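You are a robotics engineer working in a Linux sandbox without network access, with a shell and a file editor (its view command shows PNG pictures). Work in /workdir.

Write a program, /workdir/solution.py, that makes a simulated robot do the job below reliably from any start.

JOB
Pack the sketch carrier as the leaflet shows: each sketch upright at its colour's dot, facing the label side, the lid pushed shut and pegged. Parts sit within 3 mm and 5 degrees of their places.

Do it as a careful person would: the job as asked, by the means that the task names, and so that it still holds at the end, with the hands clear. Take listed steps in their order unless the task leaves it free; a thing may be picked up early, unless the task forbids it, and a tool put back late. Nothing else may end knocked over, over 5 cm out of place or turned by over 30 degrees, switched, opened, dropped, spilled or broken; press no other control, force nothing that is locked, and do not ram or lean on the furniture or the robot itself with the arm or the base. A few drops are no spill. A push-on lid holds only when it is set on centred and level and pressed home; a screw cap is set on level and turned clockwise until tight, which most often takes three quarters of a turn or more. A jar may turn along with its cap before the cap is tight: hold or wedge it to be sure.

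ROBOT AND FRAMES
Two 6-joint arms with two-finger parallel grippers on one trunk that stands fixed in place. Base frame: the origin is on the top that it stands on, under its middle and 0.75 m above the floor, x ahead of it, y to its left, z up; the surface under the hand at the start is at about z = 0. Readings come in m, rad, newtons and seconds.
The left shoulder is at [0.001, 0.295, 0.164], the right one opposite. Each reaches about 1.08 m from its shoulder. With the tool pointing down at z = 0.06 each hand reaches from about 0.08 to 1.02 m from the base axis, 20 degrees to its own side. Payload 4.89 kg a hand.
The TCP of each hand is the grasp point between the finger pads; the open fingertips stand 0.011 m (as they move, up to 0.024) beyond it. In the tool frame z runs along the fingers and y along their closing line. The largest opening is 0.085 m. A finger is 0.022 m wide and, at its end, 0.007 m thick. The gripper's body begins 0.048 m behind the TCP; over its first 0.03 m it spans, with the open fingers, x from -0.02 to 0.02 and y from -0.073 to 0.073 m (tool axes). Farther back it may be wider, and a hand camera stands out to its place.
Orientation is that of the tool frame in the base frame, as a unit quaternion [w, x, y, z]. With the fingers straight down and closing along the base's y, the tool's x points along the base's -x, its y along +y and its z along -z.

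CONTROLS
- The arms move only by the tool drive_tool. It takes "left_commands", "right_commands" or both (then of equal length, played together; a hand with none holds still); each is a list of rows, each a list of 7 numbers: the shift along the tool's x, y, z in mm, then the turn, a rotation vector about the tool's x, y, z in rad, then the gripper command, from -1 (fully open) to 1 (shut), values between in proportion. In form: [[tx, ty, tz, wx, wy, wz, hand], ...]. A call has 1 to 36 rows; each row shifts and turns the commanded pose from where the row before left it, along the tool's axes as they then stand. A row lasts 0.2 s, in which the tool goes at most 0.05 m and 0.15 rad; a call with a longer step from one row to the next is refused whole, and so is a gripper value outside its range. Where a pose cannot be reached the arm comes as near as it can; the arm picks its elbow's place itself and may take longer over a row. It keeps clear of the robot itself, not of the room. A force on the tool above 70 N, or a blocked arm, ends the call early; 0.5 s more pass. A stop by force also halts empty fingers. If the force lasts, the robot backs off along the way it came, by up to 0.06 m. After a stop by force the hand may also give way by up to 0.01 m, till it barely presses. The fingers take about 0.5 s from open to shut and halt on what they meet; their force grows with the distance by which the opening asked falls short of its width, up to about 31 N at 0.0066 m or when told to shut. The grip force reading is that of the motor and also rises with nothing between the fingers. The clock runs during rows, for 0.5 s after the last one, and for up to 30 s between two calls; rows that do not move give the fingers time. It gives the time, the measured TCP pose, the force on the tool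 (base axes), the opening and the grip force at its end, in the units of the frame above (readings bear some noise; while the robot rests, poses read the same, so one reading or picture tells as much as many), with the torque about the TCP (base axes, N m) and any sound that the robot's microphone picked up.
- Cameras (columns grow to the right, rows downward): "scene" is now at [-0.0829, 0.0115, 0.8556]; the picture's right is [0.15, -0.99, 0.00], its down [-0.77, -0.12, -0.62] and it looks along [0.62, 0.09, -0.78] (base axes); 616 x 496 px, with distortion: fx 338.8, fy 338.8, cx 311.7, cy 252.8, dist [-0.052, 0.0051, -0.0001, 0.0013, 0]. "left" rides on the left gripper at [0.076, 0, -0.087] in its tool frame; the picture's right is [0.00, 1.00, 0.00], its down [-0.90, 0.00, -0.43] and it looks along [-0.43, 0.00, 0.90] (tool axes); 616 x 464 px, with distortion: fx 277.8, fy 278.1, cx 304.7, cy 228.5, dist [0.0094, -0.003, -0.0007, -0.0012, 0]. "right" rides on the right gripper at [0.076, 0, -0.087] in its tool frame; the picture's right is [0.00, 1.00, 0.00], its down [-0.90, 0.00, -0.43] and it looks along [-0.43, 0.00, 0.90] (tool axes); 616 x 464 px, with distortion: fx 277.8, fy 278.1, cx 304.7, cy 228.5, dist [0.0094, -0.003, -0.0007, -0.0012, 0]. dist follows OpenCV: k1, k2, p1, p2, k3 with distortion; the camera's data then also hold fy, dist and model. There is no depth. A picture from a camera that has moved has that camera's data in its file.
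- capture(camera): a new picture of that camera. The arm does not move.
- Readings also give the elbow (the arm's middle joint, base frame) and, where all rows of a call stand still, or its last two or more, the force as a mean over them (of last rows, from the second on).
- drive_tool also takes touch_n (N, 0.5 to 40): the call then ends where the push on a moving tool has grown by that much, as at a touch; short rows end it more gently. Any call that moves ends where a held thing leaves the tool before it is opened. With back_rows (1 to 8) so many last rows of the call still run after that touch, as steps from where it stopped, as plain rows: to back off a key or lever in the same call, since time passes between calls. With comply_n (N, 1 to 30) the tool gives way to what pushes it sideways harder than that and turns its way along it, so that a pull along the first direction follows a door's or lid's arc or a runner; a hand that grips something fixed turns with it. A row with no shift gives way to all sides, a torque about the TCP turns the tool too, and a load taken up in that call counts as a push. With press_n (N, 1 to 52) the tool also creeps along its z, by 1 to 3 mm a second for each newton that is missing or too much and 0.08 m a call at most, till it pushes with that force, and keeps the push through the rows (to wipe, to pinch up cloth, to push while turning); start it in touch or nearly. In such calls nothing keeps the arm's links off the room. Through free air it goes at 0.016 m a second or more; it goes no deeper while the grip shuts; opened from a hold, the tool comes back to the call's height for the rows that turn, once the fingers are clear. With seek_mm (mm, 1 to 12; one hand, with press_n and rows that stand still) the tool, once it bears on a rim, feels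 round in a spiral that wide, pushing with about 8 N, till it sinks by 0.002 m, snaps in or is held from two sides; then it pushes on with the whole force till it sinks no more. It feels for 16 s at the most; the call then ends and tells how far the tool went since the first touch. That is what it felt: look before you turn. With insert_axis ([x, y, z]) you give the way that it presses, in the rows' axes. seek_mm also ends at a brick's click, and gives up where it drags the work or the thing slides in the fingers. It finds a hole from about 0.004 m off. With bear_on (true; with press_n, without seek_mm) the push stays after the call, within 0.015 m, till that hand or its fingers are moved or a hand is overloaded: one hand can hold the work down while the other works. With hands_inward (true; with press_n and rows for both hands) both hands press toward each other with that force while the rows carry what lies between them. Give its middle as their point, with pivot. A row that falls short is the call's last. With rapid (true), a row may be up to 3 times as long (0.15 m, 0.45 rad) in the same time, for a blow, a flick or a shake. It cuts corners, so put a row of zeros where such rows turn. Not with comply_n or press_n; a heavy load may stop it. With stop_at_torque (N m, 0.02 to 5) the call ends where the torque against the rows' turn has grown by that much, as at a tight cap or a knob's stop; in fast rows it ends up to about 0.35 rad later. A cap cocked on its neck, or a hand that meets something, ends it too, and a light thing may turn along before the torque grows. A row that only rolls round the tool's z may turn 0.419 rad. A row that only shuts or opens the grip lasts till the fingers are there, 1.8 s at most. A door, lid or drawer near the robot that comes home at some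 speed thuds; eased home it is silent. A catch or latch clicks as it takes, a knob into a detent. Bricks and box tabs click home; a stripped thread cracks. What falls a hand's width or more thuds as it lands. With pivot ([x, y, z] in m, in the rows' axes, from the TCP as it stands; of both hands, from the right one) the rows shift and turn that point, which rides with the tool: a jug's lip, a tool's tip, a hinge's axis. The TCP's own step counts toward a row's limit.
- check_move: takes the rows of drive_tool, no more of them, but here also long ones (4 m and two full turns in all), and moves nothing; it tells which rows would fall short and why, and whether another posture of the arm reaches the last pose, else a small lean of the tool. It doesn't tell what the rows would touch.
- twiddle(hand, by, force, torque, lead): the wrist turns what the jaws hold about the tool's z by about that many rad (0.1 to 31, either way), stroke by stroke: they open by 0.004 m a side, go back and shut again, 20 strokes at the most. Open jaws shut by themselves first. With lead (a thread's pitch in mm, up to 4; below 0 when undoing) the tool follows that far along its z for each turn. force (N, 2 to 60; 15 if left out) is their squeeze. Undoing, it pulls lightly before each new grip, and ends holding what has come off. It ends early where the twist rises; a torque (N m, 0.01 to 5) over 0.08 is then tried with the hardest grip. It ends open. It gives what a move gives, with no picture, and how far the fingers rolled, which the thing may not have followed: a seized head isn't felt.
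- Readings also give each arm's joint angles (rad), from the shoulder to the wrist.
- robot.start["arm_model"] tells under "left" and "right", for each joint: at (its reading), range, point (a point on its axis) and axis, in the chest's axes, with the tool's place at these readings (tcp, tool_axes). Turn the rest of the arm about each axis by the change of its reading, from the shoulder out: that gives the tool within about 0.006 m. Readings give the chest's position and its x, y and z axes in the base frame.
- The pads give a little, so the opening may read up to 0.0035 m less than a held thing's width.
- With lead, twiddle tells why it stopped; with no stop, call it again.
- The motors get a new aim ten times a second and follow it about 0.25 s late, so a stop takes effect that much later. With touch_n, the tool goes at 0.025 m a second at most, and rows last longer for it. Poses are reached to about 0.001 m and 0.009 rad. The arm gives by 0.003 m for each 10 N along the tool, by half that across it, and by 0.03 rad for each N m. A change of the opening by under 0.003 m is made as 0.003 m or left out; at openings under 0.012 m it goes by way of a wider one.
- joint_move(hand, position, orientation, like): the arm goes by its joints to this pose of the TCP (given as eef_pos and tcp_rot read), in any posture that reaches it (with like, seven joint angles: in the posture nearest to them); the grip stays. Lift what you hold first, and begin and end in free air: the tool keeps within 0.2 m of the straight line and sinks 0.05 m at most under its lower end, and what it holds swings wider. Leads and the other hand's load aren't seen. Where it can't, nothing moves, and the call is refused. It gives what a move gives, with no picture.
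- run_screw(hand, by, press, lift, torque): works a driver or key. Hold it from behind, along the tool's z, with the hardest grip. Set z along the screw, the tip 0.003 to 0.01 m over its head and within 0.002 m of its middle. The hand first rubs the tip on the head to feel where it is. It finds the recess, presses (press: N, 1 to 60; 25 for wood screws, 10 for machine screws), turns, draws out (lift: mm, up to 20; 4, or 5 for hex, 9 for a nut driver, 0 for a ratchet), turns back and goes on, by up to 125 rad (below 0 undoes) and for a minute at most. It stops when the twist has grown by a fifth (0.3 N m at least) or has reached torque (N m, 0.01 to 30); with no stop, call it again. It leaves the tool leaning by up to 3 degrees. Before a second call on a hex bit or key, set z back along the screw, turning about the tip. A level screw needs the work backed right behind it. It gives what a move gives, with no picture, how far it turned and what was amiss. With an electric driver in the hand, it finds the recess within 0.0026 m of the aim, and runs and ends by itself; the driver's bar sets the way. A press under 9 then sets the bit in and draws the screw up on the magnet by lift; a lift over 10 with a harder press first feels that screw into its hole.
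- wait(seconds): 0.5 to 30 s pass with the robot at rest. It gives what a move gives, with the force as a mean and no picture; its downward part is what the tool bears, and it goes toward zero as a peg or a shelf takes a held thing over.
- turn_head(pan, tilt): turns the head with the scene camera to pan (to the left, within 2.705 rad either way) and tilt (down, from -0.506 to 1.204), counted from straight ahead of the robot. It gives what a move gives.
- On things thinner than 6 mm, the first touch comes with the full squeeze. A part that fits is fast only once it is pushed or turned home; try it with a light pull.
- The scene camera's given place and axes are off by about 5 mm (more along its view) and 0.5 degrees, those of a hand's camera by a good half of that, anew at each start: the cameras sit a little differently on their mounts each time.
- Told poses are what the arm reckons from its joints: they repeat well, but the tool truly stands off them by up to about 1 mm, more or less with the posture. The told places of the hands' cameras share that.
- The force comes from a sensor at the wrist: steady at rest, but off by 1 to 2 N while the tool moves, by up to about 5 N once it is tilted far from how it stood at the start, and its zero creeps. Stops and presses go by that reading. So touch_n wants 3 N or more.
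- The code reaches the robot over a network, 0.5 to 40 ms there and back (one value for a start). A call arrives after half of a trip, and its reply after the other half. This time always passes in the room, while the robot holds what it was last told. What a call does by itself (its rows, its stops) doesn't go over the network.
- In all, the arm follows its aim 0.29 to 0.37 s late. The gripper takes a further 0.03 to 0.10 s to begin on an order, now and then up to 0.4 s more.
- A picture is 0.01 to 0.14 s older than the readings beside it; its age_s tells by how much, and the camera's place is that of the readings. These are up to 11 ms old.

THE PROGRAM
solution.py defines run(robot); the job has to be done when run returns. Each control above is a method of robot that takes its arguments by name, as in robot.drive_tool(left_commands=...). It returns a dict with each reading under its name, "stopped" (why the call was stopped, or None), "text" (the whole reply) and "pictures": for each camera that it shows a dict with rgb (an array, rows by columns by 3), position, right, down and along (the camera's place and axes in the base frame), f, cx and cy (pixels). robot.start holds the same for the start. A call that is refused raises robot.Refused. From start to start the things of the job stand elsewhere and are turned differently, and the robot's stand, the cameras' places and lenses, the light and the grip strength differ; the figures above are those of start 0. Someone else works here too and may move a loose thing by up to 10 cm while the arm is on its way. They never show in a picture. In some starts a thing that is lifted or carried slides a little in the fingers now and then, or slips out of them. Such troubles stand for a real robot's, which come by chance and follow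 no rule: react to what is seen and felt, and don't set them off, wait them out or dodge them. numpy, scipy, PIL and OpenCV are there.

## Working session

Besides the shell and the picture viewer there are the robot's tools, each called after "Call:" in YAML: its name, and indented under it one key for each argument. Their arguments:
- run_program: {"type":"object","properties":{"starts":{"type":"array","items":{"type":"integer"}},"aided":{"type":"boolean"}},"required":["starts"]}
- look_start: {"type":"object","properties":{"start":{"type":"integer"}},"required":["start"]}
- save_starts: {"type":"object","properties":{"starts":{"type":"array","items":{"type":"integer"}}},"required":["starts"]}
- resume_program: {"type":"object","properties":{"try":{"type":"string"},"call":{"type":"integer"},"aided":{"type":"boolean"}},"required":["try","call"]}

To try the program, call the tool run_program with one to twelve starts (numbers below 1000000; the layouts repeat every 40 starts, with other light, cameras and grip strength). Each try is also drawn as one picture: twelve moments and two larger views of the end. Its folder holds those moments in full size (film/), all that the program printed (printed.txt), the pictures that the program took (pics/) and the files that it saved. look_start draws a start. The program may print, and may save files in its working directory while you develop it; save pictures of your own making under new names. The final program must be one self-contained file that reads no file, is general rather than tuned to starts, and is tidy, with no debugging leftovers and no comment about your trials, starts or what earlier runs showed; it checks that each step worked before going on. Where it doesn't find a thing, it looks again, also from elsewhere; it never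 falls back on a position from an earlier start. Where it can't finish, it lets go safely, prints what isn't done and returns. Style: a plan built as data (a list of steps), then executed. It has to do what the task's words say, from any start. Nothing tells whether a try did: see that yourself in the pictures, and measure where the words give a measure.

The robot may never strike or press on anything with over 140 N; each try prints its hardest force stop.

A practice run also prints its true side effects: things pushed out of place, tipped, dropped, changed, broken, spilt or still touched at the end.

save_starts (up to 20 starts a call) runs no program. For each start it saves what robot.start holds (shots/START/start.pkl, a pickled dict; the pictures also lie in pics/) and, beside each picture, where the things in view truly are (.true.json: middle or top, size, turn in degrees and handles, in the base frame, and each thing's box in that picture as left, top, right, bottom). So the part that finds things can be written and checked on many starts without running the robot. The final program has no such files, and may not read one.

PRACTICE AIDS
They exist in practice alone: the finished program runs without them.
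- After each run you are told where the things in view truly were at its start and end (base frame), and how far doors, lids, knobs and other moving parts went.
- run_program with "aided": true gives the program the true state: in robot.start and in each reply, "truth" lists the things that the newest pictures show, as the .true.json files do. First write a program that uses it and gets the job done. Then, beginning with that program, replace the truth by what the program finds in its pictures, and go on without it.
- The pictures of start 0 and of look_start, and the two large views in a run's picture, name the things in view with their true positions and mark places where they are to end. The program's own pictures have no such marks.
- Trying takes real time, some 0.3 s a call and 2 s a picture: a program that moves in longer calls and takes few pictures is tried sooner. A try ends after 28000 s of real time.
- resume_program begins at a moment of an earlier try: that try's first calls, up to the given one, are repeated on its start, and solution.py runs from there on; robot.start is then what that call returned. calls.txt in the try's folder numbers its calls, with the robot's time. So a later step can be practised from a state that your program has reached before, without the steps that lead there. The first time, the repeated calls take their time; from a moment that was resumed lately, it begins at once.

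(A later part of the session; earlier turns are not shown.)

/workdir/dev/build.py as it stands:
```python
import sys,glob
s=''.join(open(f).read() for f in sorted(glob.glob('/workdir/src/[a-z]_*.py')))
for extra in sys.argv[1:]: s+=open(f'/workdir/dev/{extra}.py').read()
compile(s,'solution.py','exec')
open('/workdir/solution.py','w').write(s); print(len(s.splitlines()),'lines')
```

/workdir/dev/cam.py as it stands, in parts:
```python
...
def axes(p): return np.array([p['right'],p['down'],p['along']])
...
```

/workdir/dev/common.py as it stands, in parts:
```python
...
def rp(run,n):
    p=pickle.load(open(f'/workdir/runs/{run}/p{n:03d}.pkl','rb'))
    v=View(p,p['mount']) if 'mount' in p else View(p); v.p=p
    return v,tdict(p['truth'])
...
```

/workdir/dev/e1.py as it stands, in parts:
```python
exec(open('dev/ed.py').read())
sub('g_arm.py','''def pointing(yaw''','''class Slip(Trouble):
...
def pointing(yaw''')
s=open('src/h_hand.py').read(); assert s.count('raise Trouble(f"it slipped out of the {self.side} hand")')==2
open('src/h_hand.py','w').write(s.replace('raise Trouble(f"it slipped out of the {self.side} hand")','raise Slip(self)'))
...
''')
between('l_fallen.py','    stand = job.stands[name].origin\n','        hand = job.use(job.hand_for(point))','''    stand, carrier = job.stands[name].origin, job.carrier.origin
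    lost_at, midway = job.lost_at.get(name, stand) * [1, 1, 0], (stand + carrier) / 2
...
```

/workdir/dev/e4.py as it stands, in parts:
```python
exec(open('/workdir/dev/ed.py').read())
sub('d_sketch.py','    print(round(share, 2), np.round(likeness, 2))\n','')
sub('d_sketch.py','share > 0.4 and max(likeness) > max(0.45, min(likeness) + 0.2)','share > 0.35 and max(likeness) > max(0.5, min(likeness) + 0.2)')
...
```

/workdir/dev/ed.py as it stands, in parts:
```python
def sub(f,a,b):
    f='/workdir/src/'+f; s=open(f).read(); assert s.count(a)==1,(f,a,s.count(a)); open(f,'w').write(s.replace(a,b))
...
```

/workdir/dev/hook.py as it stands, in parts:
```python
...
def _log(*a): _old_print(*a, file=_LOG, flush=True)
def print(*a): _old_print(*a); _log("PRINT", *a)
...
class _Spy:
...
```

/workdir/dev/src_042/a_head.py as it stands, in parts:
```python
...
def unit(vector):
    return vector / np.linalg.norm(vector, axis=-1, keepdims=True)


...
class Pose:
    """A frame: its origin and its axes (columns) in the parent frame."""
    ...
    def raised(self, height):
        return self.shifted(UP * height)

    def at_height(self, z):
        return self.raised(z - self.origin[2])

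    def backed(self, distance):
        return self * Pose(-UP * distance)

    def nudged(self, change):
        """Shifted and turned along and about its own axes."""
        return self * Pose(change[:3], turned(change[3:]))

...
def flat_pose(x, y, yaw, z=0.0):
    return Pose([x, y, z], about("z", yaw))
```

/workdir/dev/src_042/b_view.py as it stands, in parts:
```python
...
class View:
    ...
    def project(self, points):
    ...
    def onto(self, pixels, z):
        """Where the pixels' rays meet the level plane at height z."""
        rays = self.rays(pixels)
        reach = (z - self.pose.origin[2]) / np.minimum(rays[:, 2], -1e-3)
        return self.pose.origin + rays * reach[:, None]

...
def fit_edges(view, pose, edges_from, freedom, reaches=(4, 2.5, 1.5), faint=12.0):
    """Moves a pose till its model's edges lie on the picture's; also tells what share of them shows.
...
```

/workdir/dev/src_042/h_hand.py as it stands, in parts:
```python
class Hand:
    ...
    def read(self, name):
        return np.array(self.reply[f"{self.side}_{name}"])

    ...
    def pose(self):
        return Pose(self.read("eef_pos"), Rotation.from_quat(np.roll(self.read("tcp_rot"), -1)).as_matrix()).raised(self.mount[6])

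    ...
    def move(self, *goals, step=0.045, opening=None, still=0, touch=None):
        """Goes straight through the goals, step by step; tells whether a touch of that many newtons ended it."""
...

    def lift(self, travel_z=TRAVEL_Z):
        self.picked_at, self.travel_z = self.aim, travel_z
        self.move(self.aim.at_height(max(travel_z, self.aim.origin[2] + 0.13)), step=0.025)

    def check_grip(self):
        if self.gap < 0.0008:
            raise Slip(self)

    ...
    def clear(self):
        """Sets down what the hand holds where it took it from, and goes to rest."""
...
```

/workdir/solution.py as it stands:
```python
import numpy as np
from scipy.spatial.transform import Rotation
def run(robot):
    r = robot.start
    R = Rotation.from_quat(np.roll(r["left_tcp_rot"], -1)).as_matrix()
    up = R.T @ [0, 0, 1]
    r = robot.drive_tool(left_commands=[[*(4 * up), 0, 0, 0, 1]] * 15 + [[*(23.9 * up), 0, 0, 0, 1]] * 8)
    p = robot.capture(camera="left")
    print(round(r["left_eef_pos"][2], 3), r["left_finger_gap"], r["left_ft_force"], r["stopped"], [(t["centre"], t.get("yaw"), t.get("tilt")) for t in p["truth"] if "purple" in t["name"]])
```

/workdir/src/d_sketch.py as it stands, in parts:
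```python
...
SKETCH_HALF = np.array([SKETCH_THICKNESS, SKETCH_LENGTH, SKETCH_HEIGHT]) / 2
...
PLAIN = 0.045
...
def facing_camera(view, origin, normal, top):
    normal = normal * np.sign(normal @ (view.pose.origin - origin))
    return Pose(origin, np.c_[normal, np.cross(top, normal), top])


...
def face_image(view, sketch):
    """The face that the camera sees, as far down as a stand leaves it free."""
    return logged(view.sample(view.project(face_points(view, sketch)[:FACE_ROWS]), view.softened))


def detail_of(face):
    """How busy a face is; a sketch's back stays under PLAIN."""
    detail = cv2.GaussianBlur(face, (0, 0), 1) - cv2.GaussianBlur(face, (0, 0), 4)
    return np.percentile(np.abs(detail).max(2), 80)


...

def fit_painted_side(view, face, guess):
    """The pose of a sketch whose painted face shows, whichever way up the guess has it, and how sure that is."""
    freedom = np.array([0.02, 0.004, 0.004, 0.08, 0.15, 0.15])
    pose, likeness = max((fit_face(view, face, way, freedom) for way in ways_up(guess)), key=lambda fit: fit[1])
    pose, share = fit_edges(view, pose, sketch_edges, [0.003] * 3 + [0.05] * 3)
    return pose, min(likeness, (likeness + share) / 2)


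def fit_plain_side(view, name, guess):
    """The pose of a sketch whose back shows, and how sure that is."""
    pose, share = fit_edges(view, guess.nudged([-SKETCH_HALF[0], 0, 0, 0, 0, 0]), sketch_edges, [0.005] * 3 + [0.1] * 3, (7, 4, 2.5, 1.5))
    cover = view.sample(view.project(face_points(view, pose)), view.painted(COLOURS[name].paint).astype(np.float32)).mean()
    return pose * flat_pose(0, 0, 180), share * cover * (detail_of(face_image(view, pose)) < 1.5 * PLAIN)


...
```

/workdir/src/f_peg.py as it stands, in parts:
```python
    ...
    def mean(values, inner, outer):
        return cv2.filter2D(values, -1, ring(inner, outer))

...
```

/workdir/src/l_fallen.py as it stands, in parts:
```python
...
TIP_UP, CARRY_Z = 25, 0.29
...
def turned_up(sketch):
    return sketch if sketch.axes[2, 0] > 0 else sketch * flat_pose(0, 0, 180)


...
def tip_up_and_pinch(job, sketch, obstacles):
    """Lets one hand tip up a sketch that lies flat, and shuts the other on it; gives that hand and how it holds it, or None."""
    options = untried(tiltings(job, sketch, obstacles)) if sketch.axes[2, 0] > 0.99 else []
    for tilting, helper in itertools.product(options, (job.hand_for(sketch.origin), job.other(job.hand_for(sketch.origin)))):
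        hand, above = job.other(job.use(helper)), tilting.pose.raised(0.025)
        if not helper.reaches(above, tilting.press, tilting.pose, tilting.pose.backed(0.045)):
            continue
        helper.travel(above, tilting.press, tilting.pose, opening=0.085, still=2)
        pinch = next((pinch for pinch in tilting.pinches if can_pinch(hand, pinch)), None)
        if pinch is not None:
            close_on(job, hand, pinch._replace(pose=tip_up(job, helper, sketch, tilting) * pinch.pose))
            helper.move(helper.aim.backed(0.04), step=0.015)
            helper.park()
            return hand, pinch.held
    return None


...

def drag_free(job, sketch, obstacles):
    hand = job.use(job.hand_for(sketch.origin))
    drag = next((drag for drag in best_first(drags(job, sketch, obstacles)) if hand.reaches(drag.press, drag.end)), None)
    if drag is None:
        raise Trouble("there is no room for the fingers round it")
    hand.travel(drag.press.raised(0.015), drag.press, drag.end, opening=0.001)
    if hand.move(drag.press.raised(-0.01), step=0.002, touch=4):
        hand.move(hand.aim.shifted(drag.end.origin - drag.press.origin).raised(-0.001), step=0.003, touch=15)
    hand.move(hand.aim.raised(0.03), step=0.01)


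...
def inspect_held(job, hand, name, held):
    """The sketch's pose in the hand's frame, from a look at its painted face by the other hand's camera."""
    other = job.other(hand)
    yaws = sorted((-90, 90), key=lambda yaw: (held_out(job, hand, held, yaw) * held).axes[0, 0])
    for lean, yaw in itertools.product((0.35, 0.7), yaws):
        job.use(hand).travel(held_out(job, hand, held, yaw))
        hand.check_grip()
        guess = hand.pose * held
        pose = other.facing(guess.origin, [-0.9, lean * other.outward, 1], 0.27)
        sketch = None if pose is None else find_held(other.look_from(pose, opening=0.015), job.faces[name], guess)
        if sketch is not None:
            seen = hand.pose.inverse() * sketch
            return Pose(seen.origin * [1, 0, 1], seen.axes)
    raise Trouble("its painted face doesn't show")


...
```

View /workdir/dev/m.png

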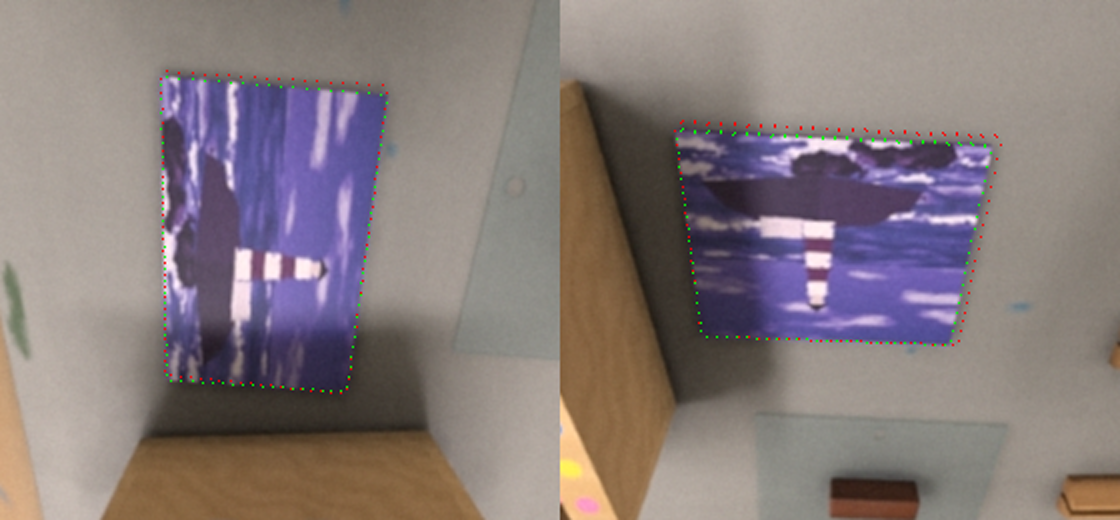

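```bash
cd /workdir; cp -r src dev/src_046; cat > /tmp/e.py <<'E'
exec(open('dev/ed.py').read())
sub('d_sketch.py','''def fit_painted_side(view, face, guess):''','''def fit_outline(view, guess, freedom, reaches):
    """As fit_edges; a sketch that may lie flat on the board is also fitted from that pose."""
    fits = [fit_edges(view, guess, sketch_edges, freedom, reaches)]
    if guess.axes[2, 0] > 0.96 and guess.origin[2] < 0.04:
        middle = view.onto(view.project(guess.origin), BOARD_Z + SKETCH_HALF[0])[0]
        flat = facing_camera(view, middle, UP, unit(guess.axes[:, 2] * [1, 1, 0]))
        flat = fit_edges(view, flat, sketch_edges, [0, 0.005, 0.005, 0.1, 0, 0], (7, 4, 2.5))[0]
        fits.append(fit_edges(view, flat, sketch_edges, [0.002] * 3 + [0.03] * 3, (2.5, 1.5)))
    return max(fits, key=lambda fit: fit[1])


def fit_painted_side(view, face, guess):''')
sub('d_sketch.py',"fit_edges(view, pose, sketch_edges, [0.003] * 3 + [0.05] * 3)","fit_outline(view, pose, [0.003] * 3 + [0.05] * 3, (4, 2.5, 1.5))")
sub('d_sketch.py',"fit_edges(view, guess.nudged([-SKETCH_HALF[0], 0, 0, 0, 0, 0]), sketch_edges, [0.005] * 3 + [0.1] * 3, (7, 4, 2.5, 1.5))","fit_outline(view, guess.nudged([-SKETCH_HALF[0], 0, 0, 0, 0, 0]), [0.005] * 3 + [0.1] * 3, (7, 4, 2.5, 1.5))")
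sub('l_fallen.py','''    hand.check_grip()
    hand.lift(CARRY_Z)
''','''    hand.check_grip()
    hand.lift(CARRY_Z, gently=0.06)
    job.tried.clear()
''')
sub('h_hand.py','''    def lift(self, travel_z=TRAVEL_Z):
        self.picked_at, self.travel_z = self.aim, travel_z
        self.move(self.aim.at_height(max(travel_z, self.aim.origin[2] + 0.13)), step=0.025)
''','''    def lift(self, travel_z=TRAVEL_Z, gently=0.0):
        """Goes slowly at first if asked, so that the fingers can follow a thing that swings into line with them."""
        self.picked_at, self.travel_z = self.aim, travel_z
        if gently:
            self.move(self.aim.raised(gently), step=0.004)
        self.move(self.aim.at_height(max(travel_z, self.picked_at.origin[2] + 0.13)), step=0.025)
''')
E
python3 /tmp/e.py; cd dev; cat > tflat.py <<'E'
from lab import *
import re
new=fit_outline
def old(view,guess,freedom,reaches): return fit_edges(view,guess,sketch_edges,freedom,reaches)
num=lambda s:[float(x) for x in re.findall(r'-?\d+\.?\d*',s)]
R=[]
for run in sorted(os.listdir('../runs')):
    if run[:3] not in sys.argv[1:]: continue
    L=open(f'../runs/{run}/log.txt').read().split('\n'); faces={}; name=None
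    for k,l in enumerate(L):
        if l.startswith('===== pack'): name=l.split()[3]
        if l.startswith('   PIC') and 'take_standing/locate_standing T' in l and name not in faces and 'find_sketch [' in L[k-2]:
            w=num(L[k-2]); faces[name]=face_image(rp(run,int(l.split()[1]))[0],flat_pose(w[0]/1000,w[1]/1000,w[3]+180,0.056))
        if l.startswith('   PIC') and 'sight_fallen' in l and 'find_fallen' in L[k+1] and 'None' not in L[k+1] and name in faces:
            n=int(l.split()[1]); v,T=rp(run,n); w=num(L[k+1].split('find_fallen')[1])
            if name not in T or w[0]<0.5: continue
            o=np.array(w[1:4])/1000; nn=unit(np.array(w[7:10])); top=unit(np.array(w[10:13])); top=unit(top-nn*(top@nn))
            p=turned_up(Pose(o,np.c_[nn,np.cross(top,nn),top]))
            if p.axes[2,0]<0.93: continue
            out=[]
            for fit_outline in (old,new):
                q,su=fit_painted_side(v,faces[name],p) if detail_of(face_image(v,p))>PLAIN else fit_plain_side(v,name,p.nudged([0.0015,0,0,0,0,0]))
                out+=[su,np.linalg.norm(q.origin-T[name]['centre'])*1000,abs(np.degrees(np.arccos(abs(q.axes[2,0])))-abs(90-T[name]['tilt']))]
            R.append([abs(90-T[name]['tilt'])]+out)
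            if abs(out[1]-out[4])>1 or out[4]>3: print(run,n,name,T[name]['tilt'],np.array(out))
R=np.array(R)
for a,b in((0,1),(1,8),(8,30)):
    m=(R[:,0]>=a)&(R[:,0]<b); print(a,b,m.sum(),'mean',R[m,1:].mean(0),'max',R[m,1:].max(0))
E
time python3 tflat.py 034 035 037 038
```

```text
035_start13 113 purple 90 [ 0.23 71.08 49.89  0.23 71.08 49.89]
035_start5 123 orange 90 [ 0.51 31.86 23.61  0.51 31.86 23.61]
035_start5 144 orange 90 [ 0.52 26.31 19.35  0.52 26.31 19.35]
035_start5 157 purple 93 [0.78 9.07 3.25 0.78 9.07 3.25]
035_start5 182 orange 90 [ 0.7   4.72 12.73  0.7   4.72 12.73]
035_start6 81 green 90 [0.94 4.28 0.63 0.94 4.28 0.63]
035_start6 88 green 90 [0.96 4.53 0.52 0.96 4.53 0.52]
038_start1 63 orange 88 [  0.41 272.05  22.92   0.41 272.05  22.92]
0 1 77 mean [0.9  3.12 3.39 0.9  3.12 3.39] max [ 1.   71.08 49.89  1.   71.08 49.89]
1 8 20 mean [ 0.92 15.23  5.11  0.92 15.23  5.11] max [  1.   272.05  25.45   1.   272.05  25.45]
8 30 34 mean [0.89 1.26 0.56 0.89 1.26 0.56] max [1.   2.72 1.48 1.   2.72 1.48]
real	1m18.784s
user	2m16.871s
sys	0m1.218s
```

```bash
cd /workdir/dev; sed -i 's/for fit_outline in (old,new):/for common.fit_outline in (old,new):/; s/^import re/import re,common/' tflat.py; python3 tflat.py 034 035 037 038
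```

```text
035_start13 113 purple 90 [ 0.23 71.08 49.89  0.23 71.08 49.89]
035_start5 123 orange 90 [ 0.51 31.86 23.61  0.51 31.86 23.61]
035_start5 144 orange 90 [ 0.52 26.31 19.35  0.52 26.31 19.35]
035_start5 156 purple 93 [0.82 3.64 2.47 0.91 0.97 0.04]
035_start5 157 purple 93 [0.78 9.07 3.25 0.78 9.07 3.25]
035_start5 164 purple 90 [0.72 3.04 8.47 0.9  1.47 0.43]
035_start5 168 purple 90 [0.78 2.4  5.15 0.89 0.97 0.37]
035_start5 182 orange 90 [ 0.7   4.72 12.73  0.7   4.72 12.73]
035_start6 81 green 90 [0.94 4.28 0.63 0.94 4.28 0.63]
035_start6 88 green 90 [0.96 4.53 0.52 0.96 4.53 0.52]
035_start6 115 purple 90 [0.86 4.36 8.28 0.94 1.56 0.22]
035_start6 123 purple 90 [0.87 6.12 7.35 0.94 1.55 0.25]
035_start6 126 purple 90 [0.87 5.1  6.32 0.95 1.44 0.16]
035_start6 166 purple 90 [0.86 5.8  6.48 0.94 1.41 0.54]
035_start6 169 purple 90 [0.88 5.18 6.21 0.95 1.4  0.32]
035_start6 172 purple 90 [0.86 4.75 6.31 0.94 0.93 0.45]
035_start6 179 purple 90 [0.87 4.93 6.4  0.95 1.01 0.12]
035_start6 182 purple 90 [0.81 8.71 4.5  0.95 1.47 0.32]
035_start6 185 purple 90 [0.87 5.3  6.31 0.95 1.27 0.32]
035_start6 192 purple 89 [0.89 5.24 6.61 0.95 1.6  0.37]
038_start1 63 orange 88 [  0.41 272.05  22.92   0.41 272.05  22.92]
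0 1 77 mean [0.89 3.67 4.41 0.9  3.12 3.39] max [ 1.   71.08 49.89  1.   71.08 49.89]
1 8 20 mean [ 0.91 15.54  5.55  0.92 15.23  5.11] max [  1.   272.05  25.45   1.   272.05  25.45]
8 30 34 mean [0.89 1.26 0.56 0.89 1.26 0.56] max [1.   2.72 1.48 1.   2.72 1.48]
```

```bash
cd /workdir; cat > /tmp/e.py <<'E'
exec(open('dev/ed.py').read())
sub('l_fallen.py',"helper.move(helper.aim.backed(0.04), step=0.015)","helper.move(helper.aim.backed(0.04), step=0.005)")
sub('l_fallen.py','''        drag_free(job, sketch, obstacles)
    raise Trouble''','''        drag_free(job, sketch, obstacles)
    job.tried.clear()
    raise Trouble''')
E
python3 /tmp/e.py; cat dev/exp_inject.py dev/exp_late.py
```

```text
def _carry_and_drop(h, goals, steps, share):
    poses = [h.aim]
    for g, s in zip(goals, steps):
        poses += next(ways(poses[-1], g, s))
    n = max(3, int(round(share * (len(poses) - 1))))
    poses = poses[:n + 3]
    rows = []
    for i, (a, b) in enumerate(zip(poses, poses[1:])):
        r = a.inverse() * b
        rows.append([*(1000 * r.origin), *turn_of(r.axes), 1.0 if i < n else 0.75])
    rows += [[0] * 6 + [0.75]] * 3
    h.reply = h.robot.drive_tool(**{f"{h.side}_commands": np.array(rows, float).tolist()})
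    h.aim, h.opening, h.picked_at = h.pose, 0.02, None
    return n, len(poses)
_old_take = take_standing
SEED = 0; _DROPPED = set(); _RNG = []
def take_standing(job, name):
    if name in _DROPPED: return _old_take(job, name)
    if not _RNG: _RNG.append(np.random.default_rng(int(abs(job.left.mount[0]) * 1e9) + SEED))
    old = Hand.lift
    def lift(h, *a):
        _DROPPED.add(name)
        hover = job.carrier * slot_of(name).shifted([0, -0.010, 0.128]) * SKETCH_GRIP
        _log("DROP", name, _carry_and_drop(h, [h.aim.at_height(0.24), hover], [0.025, 0.045], _RNG[0].uniform(0.56, 0.86)))
        raise Slip(h)
    Hand.lift = lift
    try: return _old_take(job, name)
    finally: Hand.lift = old
GOES, ROUNDS = 3, 2
PLAN = [s for s in PLAN if "lid" not in s.what]
_oc = carry_out
def carry_out(job, step):
    ok = _oc(job, step); _log("RESULT", step.what, ok)
    return ok

def _carry_and_drop(h, goals, steps, j):
    poses = [h.aim]
    for g, s in zip(goals, steps):
        poses += next(ways(poses[-1], g, s))
    n = len(poses) - 1 - j
    poses += [poses[-1]] * 5
    rows = []
    for i, (a, b) in enumerate(zip(poses, poses[1:])):
        r = a.inverse() * b
        rows.append([*(1000 * r.origin), *turn_of(r.axes), 1.0 if i < n else 0.75])
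    h.reply = h.robot.drive_tool(**{f"{h.side}_commands": np.array(rows, float).tolist()})
    h.aim, h.opening, h.picked_at = h.pose, 0.02, None
    return j
_old_take = take_standing
SEED = 1; _DROPPED = set(); _RNG = []; SURVEY = True
def take_standing(job, name):
    if not _RNG:
        _RNG.append(np.random.default_rng(int(abs(job.left.mount[0]) * 1e9) + SEED))
        _DROPPED.update(list(COLOURS)[:_RNG[0].integers(0, 6)])
    if name in _DROPPED: return _old_take(job, name)
    old = Hand.lift
    def lift(h, *a):
        _DROPPED.add(name)
        hover = job.carrier * slot_of(name).shifted([0, -0.010, 0.128]) * SKETCH_GRIP
        _log("DROP", name, _carry_and_drop(h, [h.aim.at_height(0.24), hover], [0.025, 0.045], _RNG[0].choice([-3, -1, -1, 0, 0, 1])))
        h.move(h.aim.raised(0.04))
        if SURVEY:
            pickle.dump((job.faces, {k: (v.origin, v.axes) for k, v in job.stands.items()}, job.carrier.origin, job.carrier.axes), open(f"state_{name}.pkl", "wb"))
            for x, yaw in [(0.03, -90)]:
                h.look_from(job.carrier * Pose([x, -0.01, 0.27], pointing(yaw)), opening=0.015)
            _log("LANDED", name, {k: v for k, v in _T.get(name, {}).items() if k not in ("name", "box")})
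        raise Slip(h)
    Hand.lift = lift
    try: return _old_take(job, name)
    finally: Hand.lift = old
GOES, ROUNDS = 3, 1
PLAN = [s for s in PLAN if "lid" not in s.what]
_oc = carry_out
_DEAD = []
def carry_out(job, step):
    if _DEAD: return False
    ok = _oc(job, step); _log("RESULT", step.what, ok)
    if not ok: _DEAD.append(1)
    return ok
```

```bash
cd /workdir; cat > dev/exp_slip.py <<'E'

SEED, CHANCE, MOST = 0, 0.3, 3
_ST = {"left": {}, "right": {}}; _RNG = []; _COUNT = [0]
def _drive(self, **k):
    side = "left" if "left_commands" in k else "right"
    rows, hand, st = np.array(k[side + "_commands"]), getattr(self.job, side), _ST[side]
    if rows[0, 6] < 0.999:
        st.clear()
    elif "at" not in st:
        if not _RNG: _RNG.append(np.random.default_rng(int(abs(self.job.left.mount[0]) * 1e9) + SEED))
        st["at"] = hand.pose.origin
        st["left"] = _RNG[0].choice([0, 1, 1, 2, 2, 3, 4, 6, 8, 10, 12, 14]) if _RNG[0].random() < CHANCE and _COUNT[0] < MOST else None
    elif st["left"] is not None and "touch_n" not in k and hand.gap > 0.001:
        pose = hand.aim
        for i, row in enumerate(rows):
            pose = pose.nudged(np.r_[row[:3] / 1000, row[3:6]])
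            if np.linalg.norm(pose.origin - st["at"]) > 0.06 or np.linalg.norm(row[3:6]) > 0.08:
                st["left"] -= 1
            if st["left"] < 0:
                st["left"] = None; _COUNT[0] += 1
                new = np.r_[rows, np.zeros((4, 7))][:min(i + 3, 36)]
                new[:, 6] = 1; new[i:, 6] = 1 - 2 * (max(hand.gap + 0.008, 0.0125)) / 0.085
                _log("DROP", side, i, pose.origin * 1000)
                self.r.drive_tool(**{side + "_commands": new.tolist()})
                r = dict(self.r.drive_tool(**{side + "_commands": [[0] * 6 + [1]] * 2}))
                r["stopped"] = "injected: the held thing left the tool"
                return r
    return self.r.drive_tool(**k)
_Spy.drive_tool = _drive
GOES, ROUNDS = 3, 2
E
python3 dev/build.py hook exp_slip
```

```text
2167 lines
```

Call:
run_program:
  starts: [0,4,7,9,11,14,16,20,24,26,29,33]
  aided: true

```text
start 0: the program ran to its end; ended at 515 s after 390 calls; force stops 0; side effects: none; picture: runs/052_start0/film.png
truly, at the start (base frame, m): pink sea sketch middle [0.561, -0.22, 0.056], turned 90.0 degrees; yellow sea sketch middle [0.451, 0.355, 0.056], turned 90.0 degrees; blue sea sketch middle [0.451, -0.22, 0.056], turned 90.0 degrees; green sea sketch middle [0.561, 0.355, 0.056], turned 90.0 degrees; orange sea sketch middle [0.671, -0.22, 0.056], turned 90.0 degrees; purple sea sketch middle [0.671, 0.355, 0.056], turned 90.0 degrees; sliding lid middle [0.638, 0.186, 0.023], turned 90.0 degrees; locking peg middle [0.62, -0.08, 0.027], turned 16.0 degrees; sketch carrier middle [0.515, 0.006, 0.065], turned 90.0 degrees; sketch carrier work board middle [0.55, 0.05, 0.015], turned 90.0 degrees; sketch carrier leaflet middle [0.232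, -0.02, 0.133], turned 101.0 degrees
truly, at the end (base frame, m): pink sea sketch middle [0.575, -0.007, 0.062], turned 92.0 degrees; yellow sea sketch middle [0.555, -0.007, 0.062], turned 92.0 degrees; blue sea sketch middle [0.535, -0.008, 0.062], turned 92.0 degrees; green sea sketch middle [0.515, -0.009, 0.062], turned 92.0 degrees; orange sea sketch middle [0.495, -0.01, 0.062], turned 92.0 degrees; purple sea sketch middle [0.475, -0.009, 0.062], turned 92.0 degrees; sliding lid middle [0.525, 0.001, 0.122], turned 92.0 degrees; locking peg middle [0.523, 0.064, 0.113], turned 149.0 degrees
pack the green sketch: it slipped out of the left hand
slide the lid shut: it slipped out of the left hand
slide the lid shut: it slipped out of the left hand
The carrier is packed, shut and pegged.

start 4: the program ran to its end; ended at 855 s after 606 calls; force stops 0; side effects: none; picture: runs/052_start4/film.png
truly, at the start (base frame, m): pink sea sketch middle [0.561, -0.22, 0.056], turned 90.0 degrees; yellow sea sketch middle [0.451, 0.355, 0.056], turned 90.0 degrees; blue sea sketch middle [0.451, -0.22, 0.056], turned 90.0 degrees; green sea sketch middle [0.561, 0.355, 0.056], turned 90.0 degrees; orange sea sketch middle [0.671, -0.22, 0.056], turned 90.0 degrees; purple sea sketch middle [0.671, 0.355, 0.056], turned 90.0 degrees; sliding lid middle [0.638, 0.186, 0.023], turned 90.0 degrees; locking peg middle [0.621, -0.153, 0.027], turned 161.0 degrees; sketch carrier middle [0.515, 0.006, 0.065], turned 90.0 degrees; sketch carrier work board middle [0.55, 0.05, 0.015], turned 90.0 degrees
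truly, at the end (base frame, m): pink sea sketch middle [0.575, -0.004, 0.062], turned 92.0 degrees; yellow sea sketch middle [0.555, -0.005, 0.062], turned 92.0 degrees; blue sea sketch middle [0.535, -0.006, 0.062], turned 92.0 degrees; green sea sketch middle [0.516, -0.007, 0.062], turned 92.0 degrees; orange sea sketch middle [0.495, -0.009, 0.062], turned 92.0 degrees; purple sea sketch middle [0.476, -0.008, 0.062], turned 92.0 degrees; sliding lid middle [0.525, 0.003, 0.122], turned 92.0 degrees; locking peg middle [0.523, 0.066, 0.113], turned 161.0 degrees; sketch carrier leaflet middle [0.232, -0.046, 0.133], turned 85.0 degrees
pack the pink sketch: it slipped out of the right hand
pack the yellow sketch: it slipped out of the left hand
pack the yellow sketch: it slipped out of the left hand
The carrier is packed, shut and pegged.

start 7: the program ran to its end; ended at 767 s after 585 calls; force stops 0; side effects: none; picture: runs/052_start7/film.png
truly, at the start (base frame, m): pink sea sketch middle [0.511, -0.22, 0.056], turned 90.0 degrees; yellow sea sketch middle [0.401, 0.355, 0.056], turned 90.0 degrees; blue sea sketch middle [0.401, -0.22, 0.056], turned 90.0 degrees; green sea sketch middle [0.511, 0.355, 0.056], turned 90.0 degrees; orange sea sketch middle [0.621, -0.22, 0.056], turned 90.0 degrees; purple sea sketch middle [0.621, 0.355, 0.056], turned 90.0 degrees; sliding lid middle [0.588, 0.186, 0.023], turned 90.0 degrees; locking peg middle [0.634, -0.13, 0.027], turned 83.0 degrees; sketch carrier middle [0.465, 0.006, 0.065], turned 90.0 degrees; sketch carrier work board middle [0.5, 0.05, 0.015], turned 90.0 degrees
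truly, at the end (base frame, m): pink sea sketch middle [0.517, -0.008, 0.062], turned 91.0 degrees; yellow sea sketch middle [0.497, -0.009, 0.062], turned 91.0 degrees; blue sea sketch middle [0.477, -0.01, 0.062], turned 91.0 degrees; green sea sketch middle [0.457, -0.01, 0.062], turned 91.0 degrees; orange sea sketch middle [0.436, -0.01, 0.062], turned 91.0 degrees; purple sea sketch middle [0.417, -0.01, 0.062], turned 91.0 degrees; sliding lid middle [0.467, 0.0, 0.122], turned 91.0 degrees; locking peg middle [0.466, 0.064, 0.113], turned 80.0 degrees; sketch carrier leaflet middle [0.202, 0.089, 0.133], turned 85.0 degrees
pack the pink sketch: it slipped out of the right hand
pack the pink sketch: it slipped out of the right hand
pack the blue sketch: it slipped out of the right hand
pack the blue sketch: it slipped out of the left hand
The carrier is packed, shut and pegged.

start 9: the program ran to its end; ended at 725 s after 570 calls; force stops 0; side effects: none; picture: runs/052_start9/film.png
truly, at the start (base frame, m): pink sea sketch middle [0.611, -0.27, 0.056], turned 90.0 degrees; yellow sea sketch middle [0.501, 0.305, 0.056], turned 90.0 degrees; blue sea sketch middle [0.501, -0.27, 0.056], turned 90.0 degrees; green sea sketch middle [0.611, 0.305, 0.056], turned 90.0 degrees; orange sea sketch middle [0.721, -0.27, 0.056], turned 90.0 degrees; purple sea sketch middle [0.721, 0.305, 0.056], turned 90.0 degrees; sliding lid middle [0.688, 0.136, 0.023], turned 90.0 degrees; locking peg middle [0.681, -0.148, 0.027], turned 28.0 degrees; sketch carrier middle [0.565, -0.044, 0.065], turned 90.0 degrees; sketch carrier work board middle [0.6, 0.0, 0.015], turned 90.0 degrees; sketch carrier leaflet middle [0.303, 0.004, 0.133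], turned 92.0 degrees
truly, at the end (base frame, m): pink sea sketch middle [0.62, -0.05, 0.062], turned 91.0 degrees; yellow sea sketch middle [0.601, -0.051, 0.062], turned 91.0 degrees; blue sea sketch middle [0.44, -0.27, 0.012], turned 89.0 degrees; green sea sketch middle [0.56, -0.051, 0.062], turned 91.0 degrees; orange sea sketch middle [0.54, -0.053, 0.062], turned 91.0 degrees; purple sea sketch middle [0.52, -0.053, 0.062], turned 91.0 degrees; sliding lid middle [0.688, 0.136, 0.023], turned 90.0 degrees; locking peg middle [0.681, -0.148, 0.027], turned 28.0 degrees
pack the blue sketch: it slipped out of the right hand
pack the blue sketch: there is no room for the fingers round it
pack the blue sketch: there is no room for the fingers round it
pack the green sketch: it slipped out of the left hand
pack the purple sketch: it slipped out of the left hand
pack the blue sketch: there is no room for the fingers round it
pack the blue sketch: there is no room for the fingers round it
pack the blue sketch: there is no room for the fingers round it
Not done: pack the blue sketch; slide the lid shut; peg the lid; take the hands away

start 11: the program ran to its end; ended at 571 s after 479 calls; force stops 0; side effects: none; picture: runs/052_start11/film.png
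truly, at the start (base frame, m): pink sea sketch middle [0.561, -0.32, 0.056], turned 90.0 degrees; yellow sea sketch middle [0.451, 0.255, 0.056], turned 90.0 degrees; blue sea sketch middle [0.451, -0.32, 0.056], turned 90.0 degrees; green sea sketch middle [0.561, 0.255, 0.056], turned 90.0 degrees; orange sea sketch middle [0.671, -0.32, 0.056], turned 90.0 degrees; purple sea sketch middle [0.671, 0.255, 0.056], turned 90.0 degrees; sliding lid middle [0.638, 0.086, 0.023], turned 90.0 degrees; locking peg middle [0.729, -0.186, 0.016], turned -134.0 degrees; sketch carrier leaflet middle [0.214, -0.071, 0.133], turned 81.0 degrees; sketch carrier middle [0.515, -0.094, 0.065], turned 90.0 degrees; sketch carrier work board middle [0.55, -0.05, 0.015], turned 90.0 degrees
truly, at the end (base frame, m): pink sea sketch middle [0.57, -0.1, 0.062], turned 91.0 degrees; yellow sea sketch middle [0.38, 0.255, 0.011], turned 90.0 degrees; blue sea sketch middle [0.529, -0.101, 0.062], turned 91.0 degrees; green sea sketch middle [0.509, -0.102, 0.062], turned 91.0 degrees; orange sea sketch middle [0.489, -0.102, 0.062], turned 91.0 degrees; purple sea sketch middle [0.47, -0.102, 0.062], turned 91.0 degrees; sliding lid middle [0.638, 0.086, 0.023], turned 90.0 degrees; locking peg middle [0.729, -0.186, 0.016], turned -134.0 degrees; sketch carrier leaflet middle [0.241, -0.052, 0.133], turned 85.0 degrees; sketch carrier middle [0.52, -0.095, 0.065], turned 91.0 degrees
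pack the pink sketch: it slipped out of the right hand
pack the yellow sketch: it slipped out of the left hand
pack the yellow sketch: there is no room for the fingers round it
pack the yellow sketch: there is no room for the fingers round it
pack the yellow sketch: there is no room for the fingers round it
pack the yellow sketch: there is no room for the fingers round it
pack the yellow sketch: there is no room for the fingers round it
Not done: pack the yellow sketch; slide the lid shut; peg the lid; take the hands away

start 14: the program ran to its end; ended at 816 s after 623 calls; force stops 0; side effects: none; picture: runs/052_start14/film.png
truly, at the start (base frame, m): pink sea sketch middle [0.561, -0.22, 0.056], turned 90.0 degrees; yellow sea sketch middle [0.451, 0.355, 0.056], turned 90.0 degrees; blue sea sketch middle [0.451, -0.22, 0.056], turned 90.0 degrees; green sea sketch middle [0.561, 0.355, 0.056], turned 90.0 degrees; orange sea sketch middle [0.671, -0.22, 0.056], turned 90.0 degrees; purple sea sketch middle [0.671, 0.355, 0.056], turned 90.0 degrees; sliding lid middle [0.588, 0.194, 0.023], turned -4.0 degrees; locking peg middle [0.709, -0.101, 0.027], turned -22.0 degrees; sketch carrier middle [0.515, 0.006, 0.065], turned 90.0 degrees; sketch carrier work board middle [0.55, 0.05, 0.015], turned 90.0 degrees; sketch carrier leaflet middle [0.224, 0.086, 0.133], turned 96.0 degrees
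truly, at the end (base frame, m): pink sea sketch middle [0.568, 0.0, 0.062], turned 91.0 degrees; yellow sea sketch middle [0.549, -0.001, 0.062], turned 91.0 degrees; blue sea sketch middle [0.39, -0.22, 0.012], turned 90.0 degrees; green sea sketch middle [0.508, -0.001, 0.062], turned 91.0 degrees; orange sea sketch middle [0.488, -0.002, 0.062], turned 91.0 degrees; purple sea sketch middle [0.469, -0.002, 0.062], turned 91.0 degrees; sliding lid middle [0.588, 0.194, 0.023], turned -4.0 degrees; locking peg middle [0.709, -0.101, 0.027], turned -22.0 degrees; sketch carrier leaflet middle [0.275, 0.09, 0.133], turned 86.0 degrees
pack the blue sketch: it slipped out of the right hand
pack the blue sketch: there is no room for the fingers round it
pack the blue sketch: there is no room for the fingers round it
pack the purple sketch: it slipped out of the left hand
pack the purple sketch: stopped in row 19 (left hand): the arm was blocked (upper arm on something outside); the commanded pose is now the measured one
pack the blue sketch: there is no room for the fingers round it
pack the blue sketch: there is no room for the fingers round it
pack the blue sketch: there is no room for the fingers round it
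Not done: pack the blue sketch; slide the lid shut; peg the lid; take the hands away

start 16: the program ran to its end; ended at 633 s after 490 calls; force stops 0; side effects: none; picture: runs/052_start16/film.png
truly, at the start (base frame, m): pink sea sketch middle [0.511, -0.27, 0.056], turned 90.0 degrees; yellow sea sketch middle [0.401, 0.305, 0.056], turned 90.0 degrees; blue sea sketch middle [0.401, -0.27, 0.056], turned 90.0 degrees; green sea sketch middle [0.511, 0.305, 0.056], turned 90.0 degrees; orange sea sketch middle [0.621, -0.27, 0.056], turned 90.0 degrees; purple sea sketch middle [0.621, 0.305, 0.056], turned 90.0 degrees; sliding lid middle [0.557, 0.131, 0.023], turned 100.0 degrees; locking peg middle [0.619, -0.182, 0.027], turned -179.0 degrees; sketch carrier middle [0.465, -0.044, 0.065], turned 90.0 degrees; sketch carrier work board middle [0.5, 0.0, 0.015], turned 90.0 degrees
truly, at the end (base frame, m): pink sea sketch middle [0.523, -0.056, 0.062], turned 91.0 degrees; yellow sea sketch middle [0.503, -0.057, 0.062], turned 91.0 degrees; blue sea sketch middle [0.483, -0.056, 0.062], turned 91.0 degrees; green sea sketch middle [0.464, -0.057, 0.062], turned 91.0 degrees; orange sea sketch middle [0.443, -0.057, 0.062], turned 91.0 degrees; purple sea sketch middle [0.424, -0.058, 0.062], turned 92.0 degrees; sliding lid middle [0.473, -0.048, 0.122], turned 91.0 degrees; locking peg middle [0.472, 0.016, 0.113], turned -179.0 degrees; sketch carrier leaflet middle [0.204, 0.095, 0.133], turned 88.0 degrees
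pack the pink sketch: it slipped out of the right hand
pack the yellow sketch: it slipped out of the left hand
pack the yellow sketch: it slipped out of the left hand
The carrier is packed, shut and pegged.

start 20: the program ran to its end; ended at 503 s after 385 calls; force stops 0; side effects: none; picture: runs/052_start20/film.png
truly, at the start (base frame, m): pink sea sketch middle [0.611, -0.32, 0.056], turned 90.0 degrees; yellow sea sketch middle [0.501, 0.255, 0.056], turned 90.0 degrees; blue sea sketch middle [0.501, -0.32, 0.056], turned 90.0 degrees; green sea sketch middle [0.611, 0.255, 0.056], turned 90.0 degrees; orange sea sketch middle [0.721, -0.32, 0.056], turned 90.0 degrees; purple sea sketch middle [0.721, 0.255, 0.056], turned 90.0 degrees; sliding lid middle [0.688, 0.086, 0.023], turned 90.0 degrees; locking peg middle [0.778, -0.164, 0.016], turned 15.0 degrees; sketch carrier middle [0.565, -0.094, 0.065], turned 90.0 degrees; sketch carrier work board middle [0.6, -0.05, 0.015], turned 90.0 degrees; sketch carrier leaflet middle [0.287, -0.142, 0.133], turned 89.0 degrees
truly, at the end (base frame, m): pink sea sketch middle [0.621, -0.106, 0.062], turned 92.0 degrees; yellow sea sketch middle [0.601, -0.107, 0.062], turned 92.0 degrees; blue sea sketch middle [0.581, -0.108, 0.062], turned 92.0 degrees; green sea sketch middle [0.561, -0.109, 0.062], turned 92.0 degrees; orange sea sketch middle [0.541, -0.108, 0.062], turned 92.0 degrees; purple sea sketch middle [0.521, -0.11, 0.062], turned 92.0 degrees; sliding lid middle [0.571, -0.098, 0.122], turned 92.0 degrees; locking peg middle [0.57, -0.035, 0.113], turned -77.0 degrees; sketch carrier leaflet middle [0.287, -0.142, 0.133], turned 89.0 degrees
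pack the purple sketch: it slipped out of the left hand
pack the purple sketch: it slipped out of the left hand
pack the purple sketch: it slipped out of the left hand
slide the lid shut: the fingers missed it
The carrier is packed, shut and pegged.

start 24: the program ran to its end; ended at 422 s after 321 calls; force stops 0; side effects: none; picture: runs/052_start24/film.png
truly, at the start (base frame, m): pink sea sketch middle [0.611, -0.17, 0.056], turned 90.0 degrees; yellow sea sketch middle [0.501, 0.405, 0.056], turned 90.0 degrees; blue sea sketch middle [0.501, -0.17, 0.056], turned 90.0 degrees; green sea sketch middle [0.611, 0.405, 0.056], turned 90.0 degrees; orange sea sketch middle [0.721, -0.17, 0.056], turned 90.0 degrees; purple sea sketch middle [0.721, 0.405, 0.056], turned 90.0 degrees; sliding lid middle [0.731, 0.242, 0.023], turned 175.0 degrees; locking peg middle [0.661, -0.071, 0.027], turned -27.0 degrees; sketch carrier middle [0.565, 0.056, 0.065], turned 90.0 degrees; sketch carrier work board middle [0.6, 0.1, 0.015], turned 90.0 degrees; sketch carrier leaflet middle [0.274, 0.0, 0.133], turned 82.0 degrees
truly, at the end (base frame, m): pink sea sketch middle [0.62, 0.041, 0.062], turned 91.0 degrees; yellow sea sketch middle [0.599, 0.04, 0.062], turned 91.0 degrees; blue sea sketch middle [0.579, 0.039, 0.062], turned 91.0 degrees; green sea sketch middle [0.559, 0.039, 0.062], turned 91.0 degrees; orange sea sketch middle [0.54, 0.04, 0.062], turned 91.0 degrees; purple sea sketch middle [0.52, 0.039, 0.062], turned 91.0 degrees; sliding lid middle [0.569, 0.049, 0.122], turned 91.0 degrees
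pack the blue sketch: it slipped out of the right hand
The carrier is packed, shut and pegged.

start 26: the program ran to its end; ended at 879 s after 770 calls; force stops 0; side effects: none; picture: runs/052_start26/film.png
truly, at the start (base frame, m): pink sea sketch middle [0.561, -0.27, 0.056], turned 90.0 degrees; yellow sea sketch middle [0.451, 0.305, 0.056], turned 90.0 degrees; blue sea sketch middle [0.451, -0.27, 0.056], turned 90.0 degrees; green sea sketch middle [0.561, 0.305, 0.056], turned 90.0 degrees; orange sea sketch middle [0.671, -0.27, 0.056], turned 90.0 degrees; purple sea sketch middle [0.671, 0.305, 0.056], turned 90.0 degrees; sliding lid middle [0.638, 0.136, 0.023], turned 90.0 degrees; locking peg middle [0.672, -0.155, 0.027], turned 59.0 degrees; sketch carrier middle [0.515, -0.044, 0.065], turned 90.0 degrees; sketch carrier leaflet middle [0.243, 0.094, 0.133], turned 92.0 degrees; sketch carrier work board middle [0.55, 0.0, 0.015], turned 90.0 degrees
truly, at the end (base frame, m): pink sea sketch middle [0.573, -0.056, 0.062], turned 91.0 degrees; yellow sea sketch middle [0.553, -0.056, 0.062], turned 91.0 degrees; blue sea sketch middle [0.533, -0.057, 0.062], turned 91.0 degrees; green sea sketch middle [0.514, -0.057, 0.062], turned 91.0 degrees; orange sea sketch middle [0.493, -0.058, 0.062], turned 91.0 degrees; purple sea sketch middle [0.473, -0.057, 0.062], turned 91.0 degrees; sliding lid middle [0.523, -0.047, 0.122], turned 91.0 degrees; locking peg middle [0.522, 0.016, 0.113], turned 58.0 degrees; sketch carrier leaflet middle [0.243, 0.094, 0.133], turned 92.0 degrees
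pack the purple sketch: it slipped out of the left hand
slide the lid shut: it slipped out of the left hand
slide the lid shut: it slipped out of the left hand
The carrier is packed, shut and pegged.

start 29: the program ran to its end; ended at 609 s after 456 calls; force stops 0; side effects: none; picture: runs/052_start29/film.png
truly, at the start (base frame, m): pink sea sketch middle [0.611, -0.27, 0.056], turned 90.0 degrees; yellow sea sketch middle [0.501, 0.305, 0.056], turned 90.0 degrees; blue sea sketch middle [0.501, -0.27, 0.056], turned 90.0 degrees; green sea sketch middle [0.611, 0.305, 0.056], turned 90.0 degrees; orange sea sketch middle [0.721, -0.27, 0.056], turned 90.0 degrees; purple sea sketch middle [0.721, 0.305, 0.056], turned 90.0 degrees; sliding lid middle [0.688, 0.136, 0.023], turned 90.0 degrees; locking peg middle [0.684, -0.196, 0.027], turned -48.0 degrees; sketch carrier middle [0.565, -0.044, 0.065], turned 90.0 degrees; sketch carrier work board middle [0.6, 0.0, 0.015], turned 90.0 degrees; sketch carrier leaflet middle [0.315, -0.021, 0.133], turned 89.0 degrees
truly, at the end (base frame, m): pink sea sketch middle [0.624, -0.055, 0.062], turned 92.0 degrees; yellow sea sketch middle [0.604, -0.057, 0.062], turned 92.0 degrees; blue sea sketch middle [0.585, -0.058, 0.062], turned 92.0 degrees; green sea sketch middle [0.565, -0.058, 0.062], turned 92.0 degrees; orange sea sketch middle [0.544, -0.059, 0.062], turned 92.0 degrees; purple sea sketch middle [0.525, -0.06, 0.062], turned 92.0 degrees; sliding lid middle [0.574, -0.049, 0.122], turned 92.0 degrees; locking peg middle [0.572, 0.015, 0.113], turned -48.0 degrees; sketch carrier leaflet middle [0.315, -0.021, 0.133], turned 89.0 degrees
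pack the orange sketch: it slipped out of the right hand
pack the purple sketch: it slipped out of the left hand
pack the purple sketch: it slipped out of the left hand
The carrier is packed, shut and pegged.

start 33: the program ran to its end; ended at 1021 s after 795 calls; force stops 0; side effects: none; picture: runs/052_start33/film.png
truly, at the start (base frame, m): pink sea sketch middle [0.661, -0.27, 0.056], turned 90.0 degrees; yellow sea sketch middle [0.551, 0.305, 0.056], turned 90.0 degrees; blue sea sketch middle [0.551, -0.27, 0.056], turned 90.0 degrees; green sea sketch middle [0.661, 0.305, 0.056], turned 90.0 degrees; orange sea sketch middle [0.771, -0.27, 0.056], turned 90.0 degrees; purple sea sketch middle [0.771, 0.305, 0.056], turned 90.0 degrees; sliding lid middle [0.738, 0.136, 0.023], turned 90.0 degrees; locking peg middle [0.69, -0.163, 0.027], turned -23.0 degrees; sketch carrier leaflet middle [0.348, 0.009, 0.133], turned 98.0 degrees; sketch carrier middle [0.615, -0.044, 0.065], turned 90.0 degrees
truly, at the end (base frame, m): pink sea sketch middle [0.553, 0.121, 0.012], turned 159.0 degrees; yellow sea sketch middle [0.649, -0.05, 0.062], turned 91.0 degrees; blue sea sketch middle [0.629, -0.051, 0.062], turned 91.0 degrees; green sea sketch middle [0.61, -0.051, 0.062], turned 91.0 degrees; orange sea sketch middle [0.589, -0.052, 0.062], turned 91.0 degrees; purple sea sketch middle [0.569, -0.052, 0.062], turned 91.0 degrees; sliding lid middle [0.738, 0.136, 0.023], turned 90.0 degrees; locking peg middle [0.69, -0.163, 0.027], turned -23.0 degrees; sketch carrier leaflet middle [0.348, 0.008, 0.133], turned 98.0 degrees
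pack the pink sketch: it slipped out of the right hand
pack the pink sketch: the fingers met something on their way in
pack the pink sketch: it slipped out of the right hand
pack the blue sketch: it slipped out of the right hand
pack the orange sketch: it slipped out of the right hand
pack the orange sketch: it slipped out of the right hand
pack the pink sketch: it slipped out of the left hand
pack the pink sketch: there is no room for the fingers round it
pack the pink sketch: it slipped out of the right hand
Not done: pack the pink sketch; slide the lid shut; peg the lid; take the hands away
```

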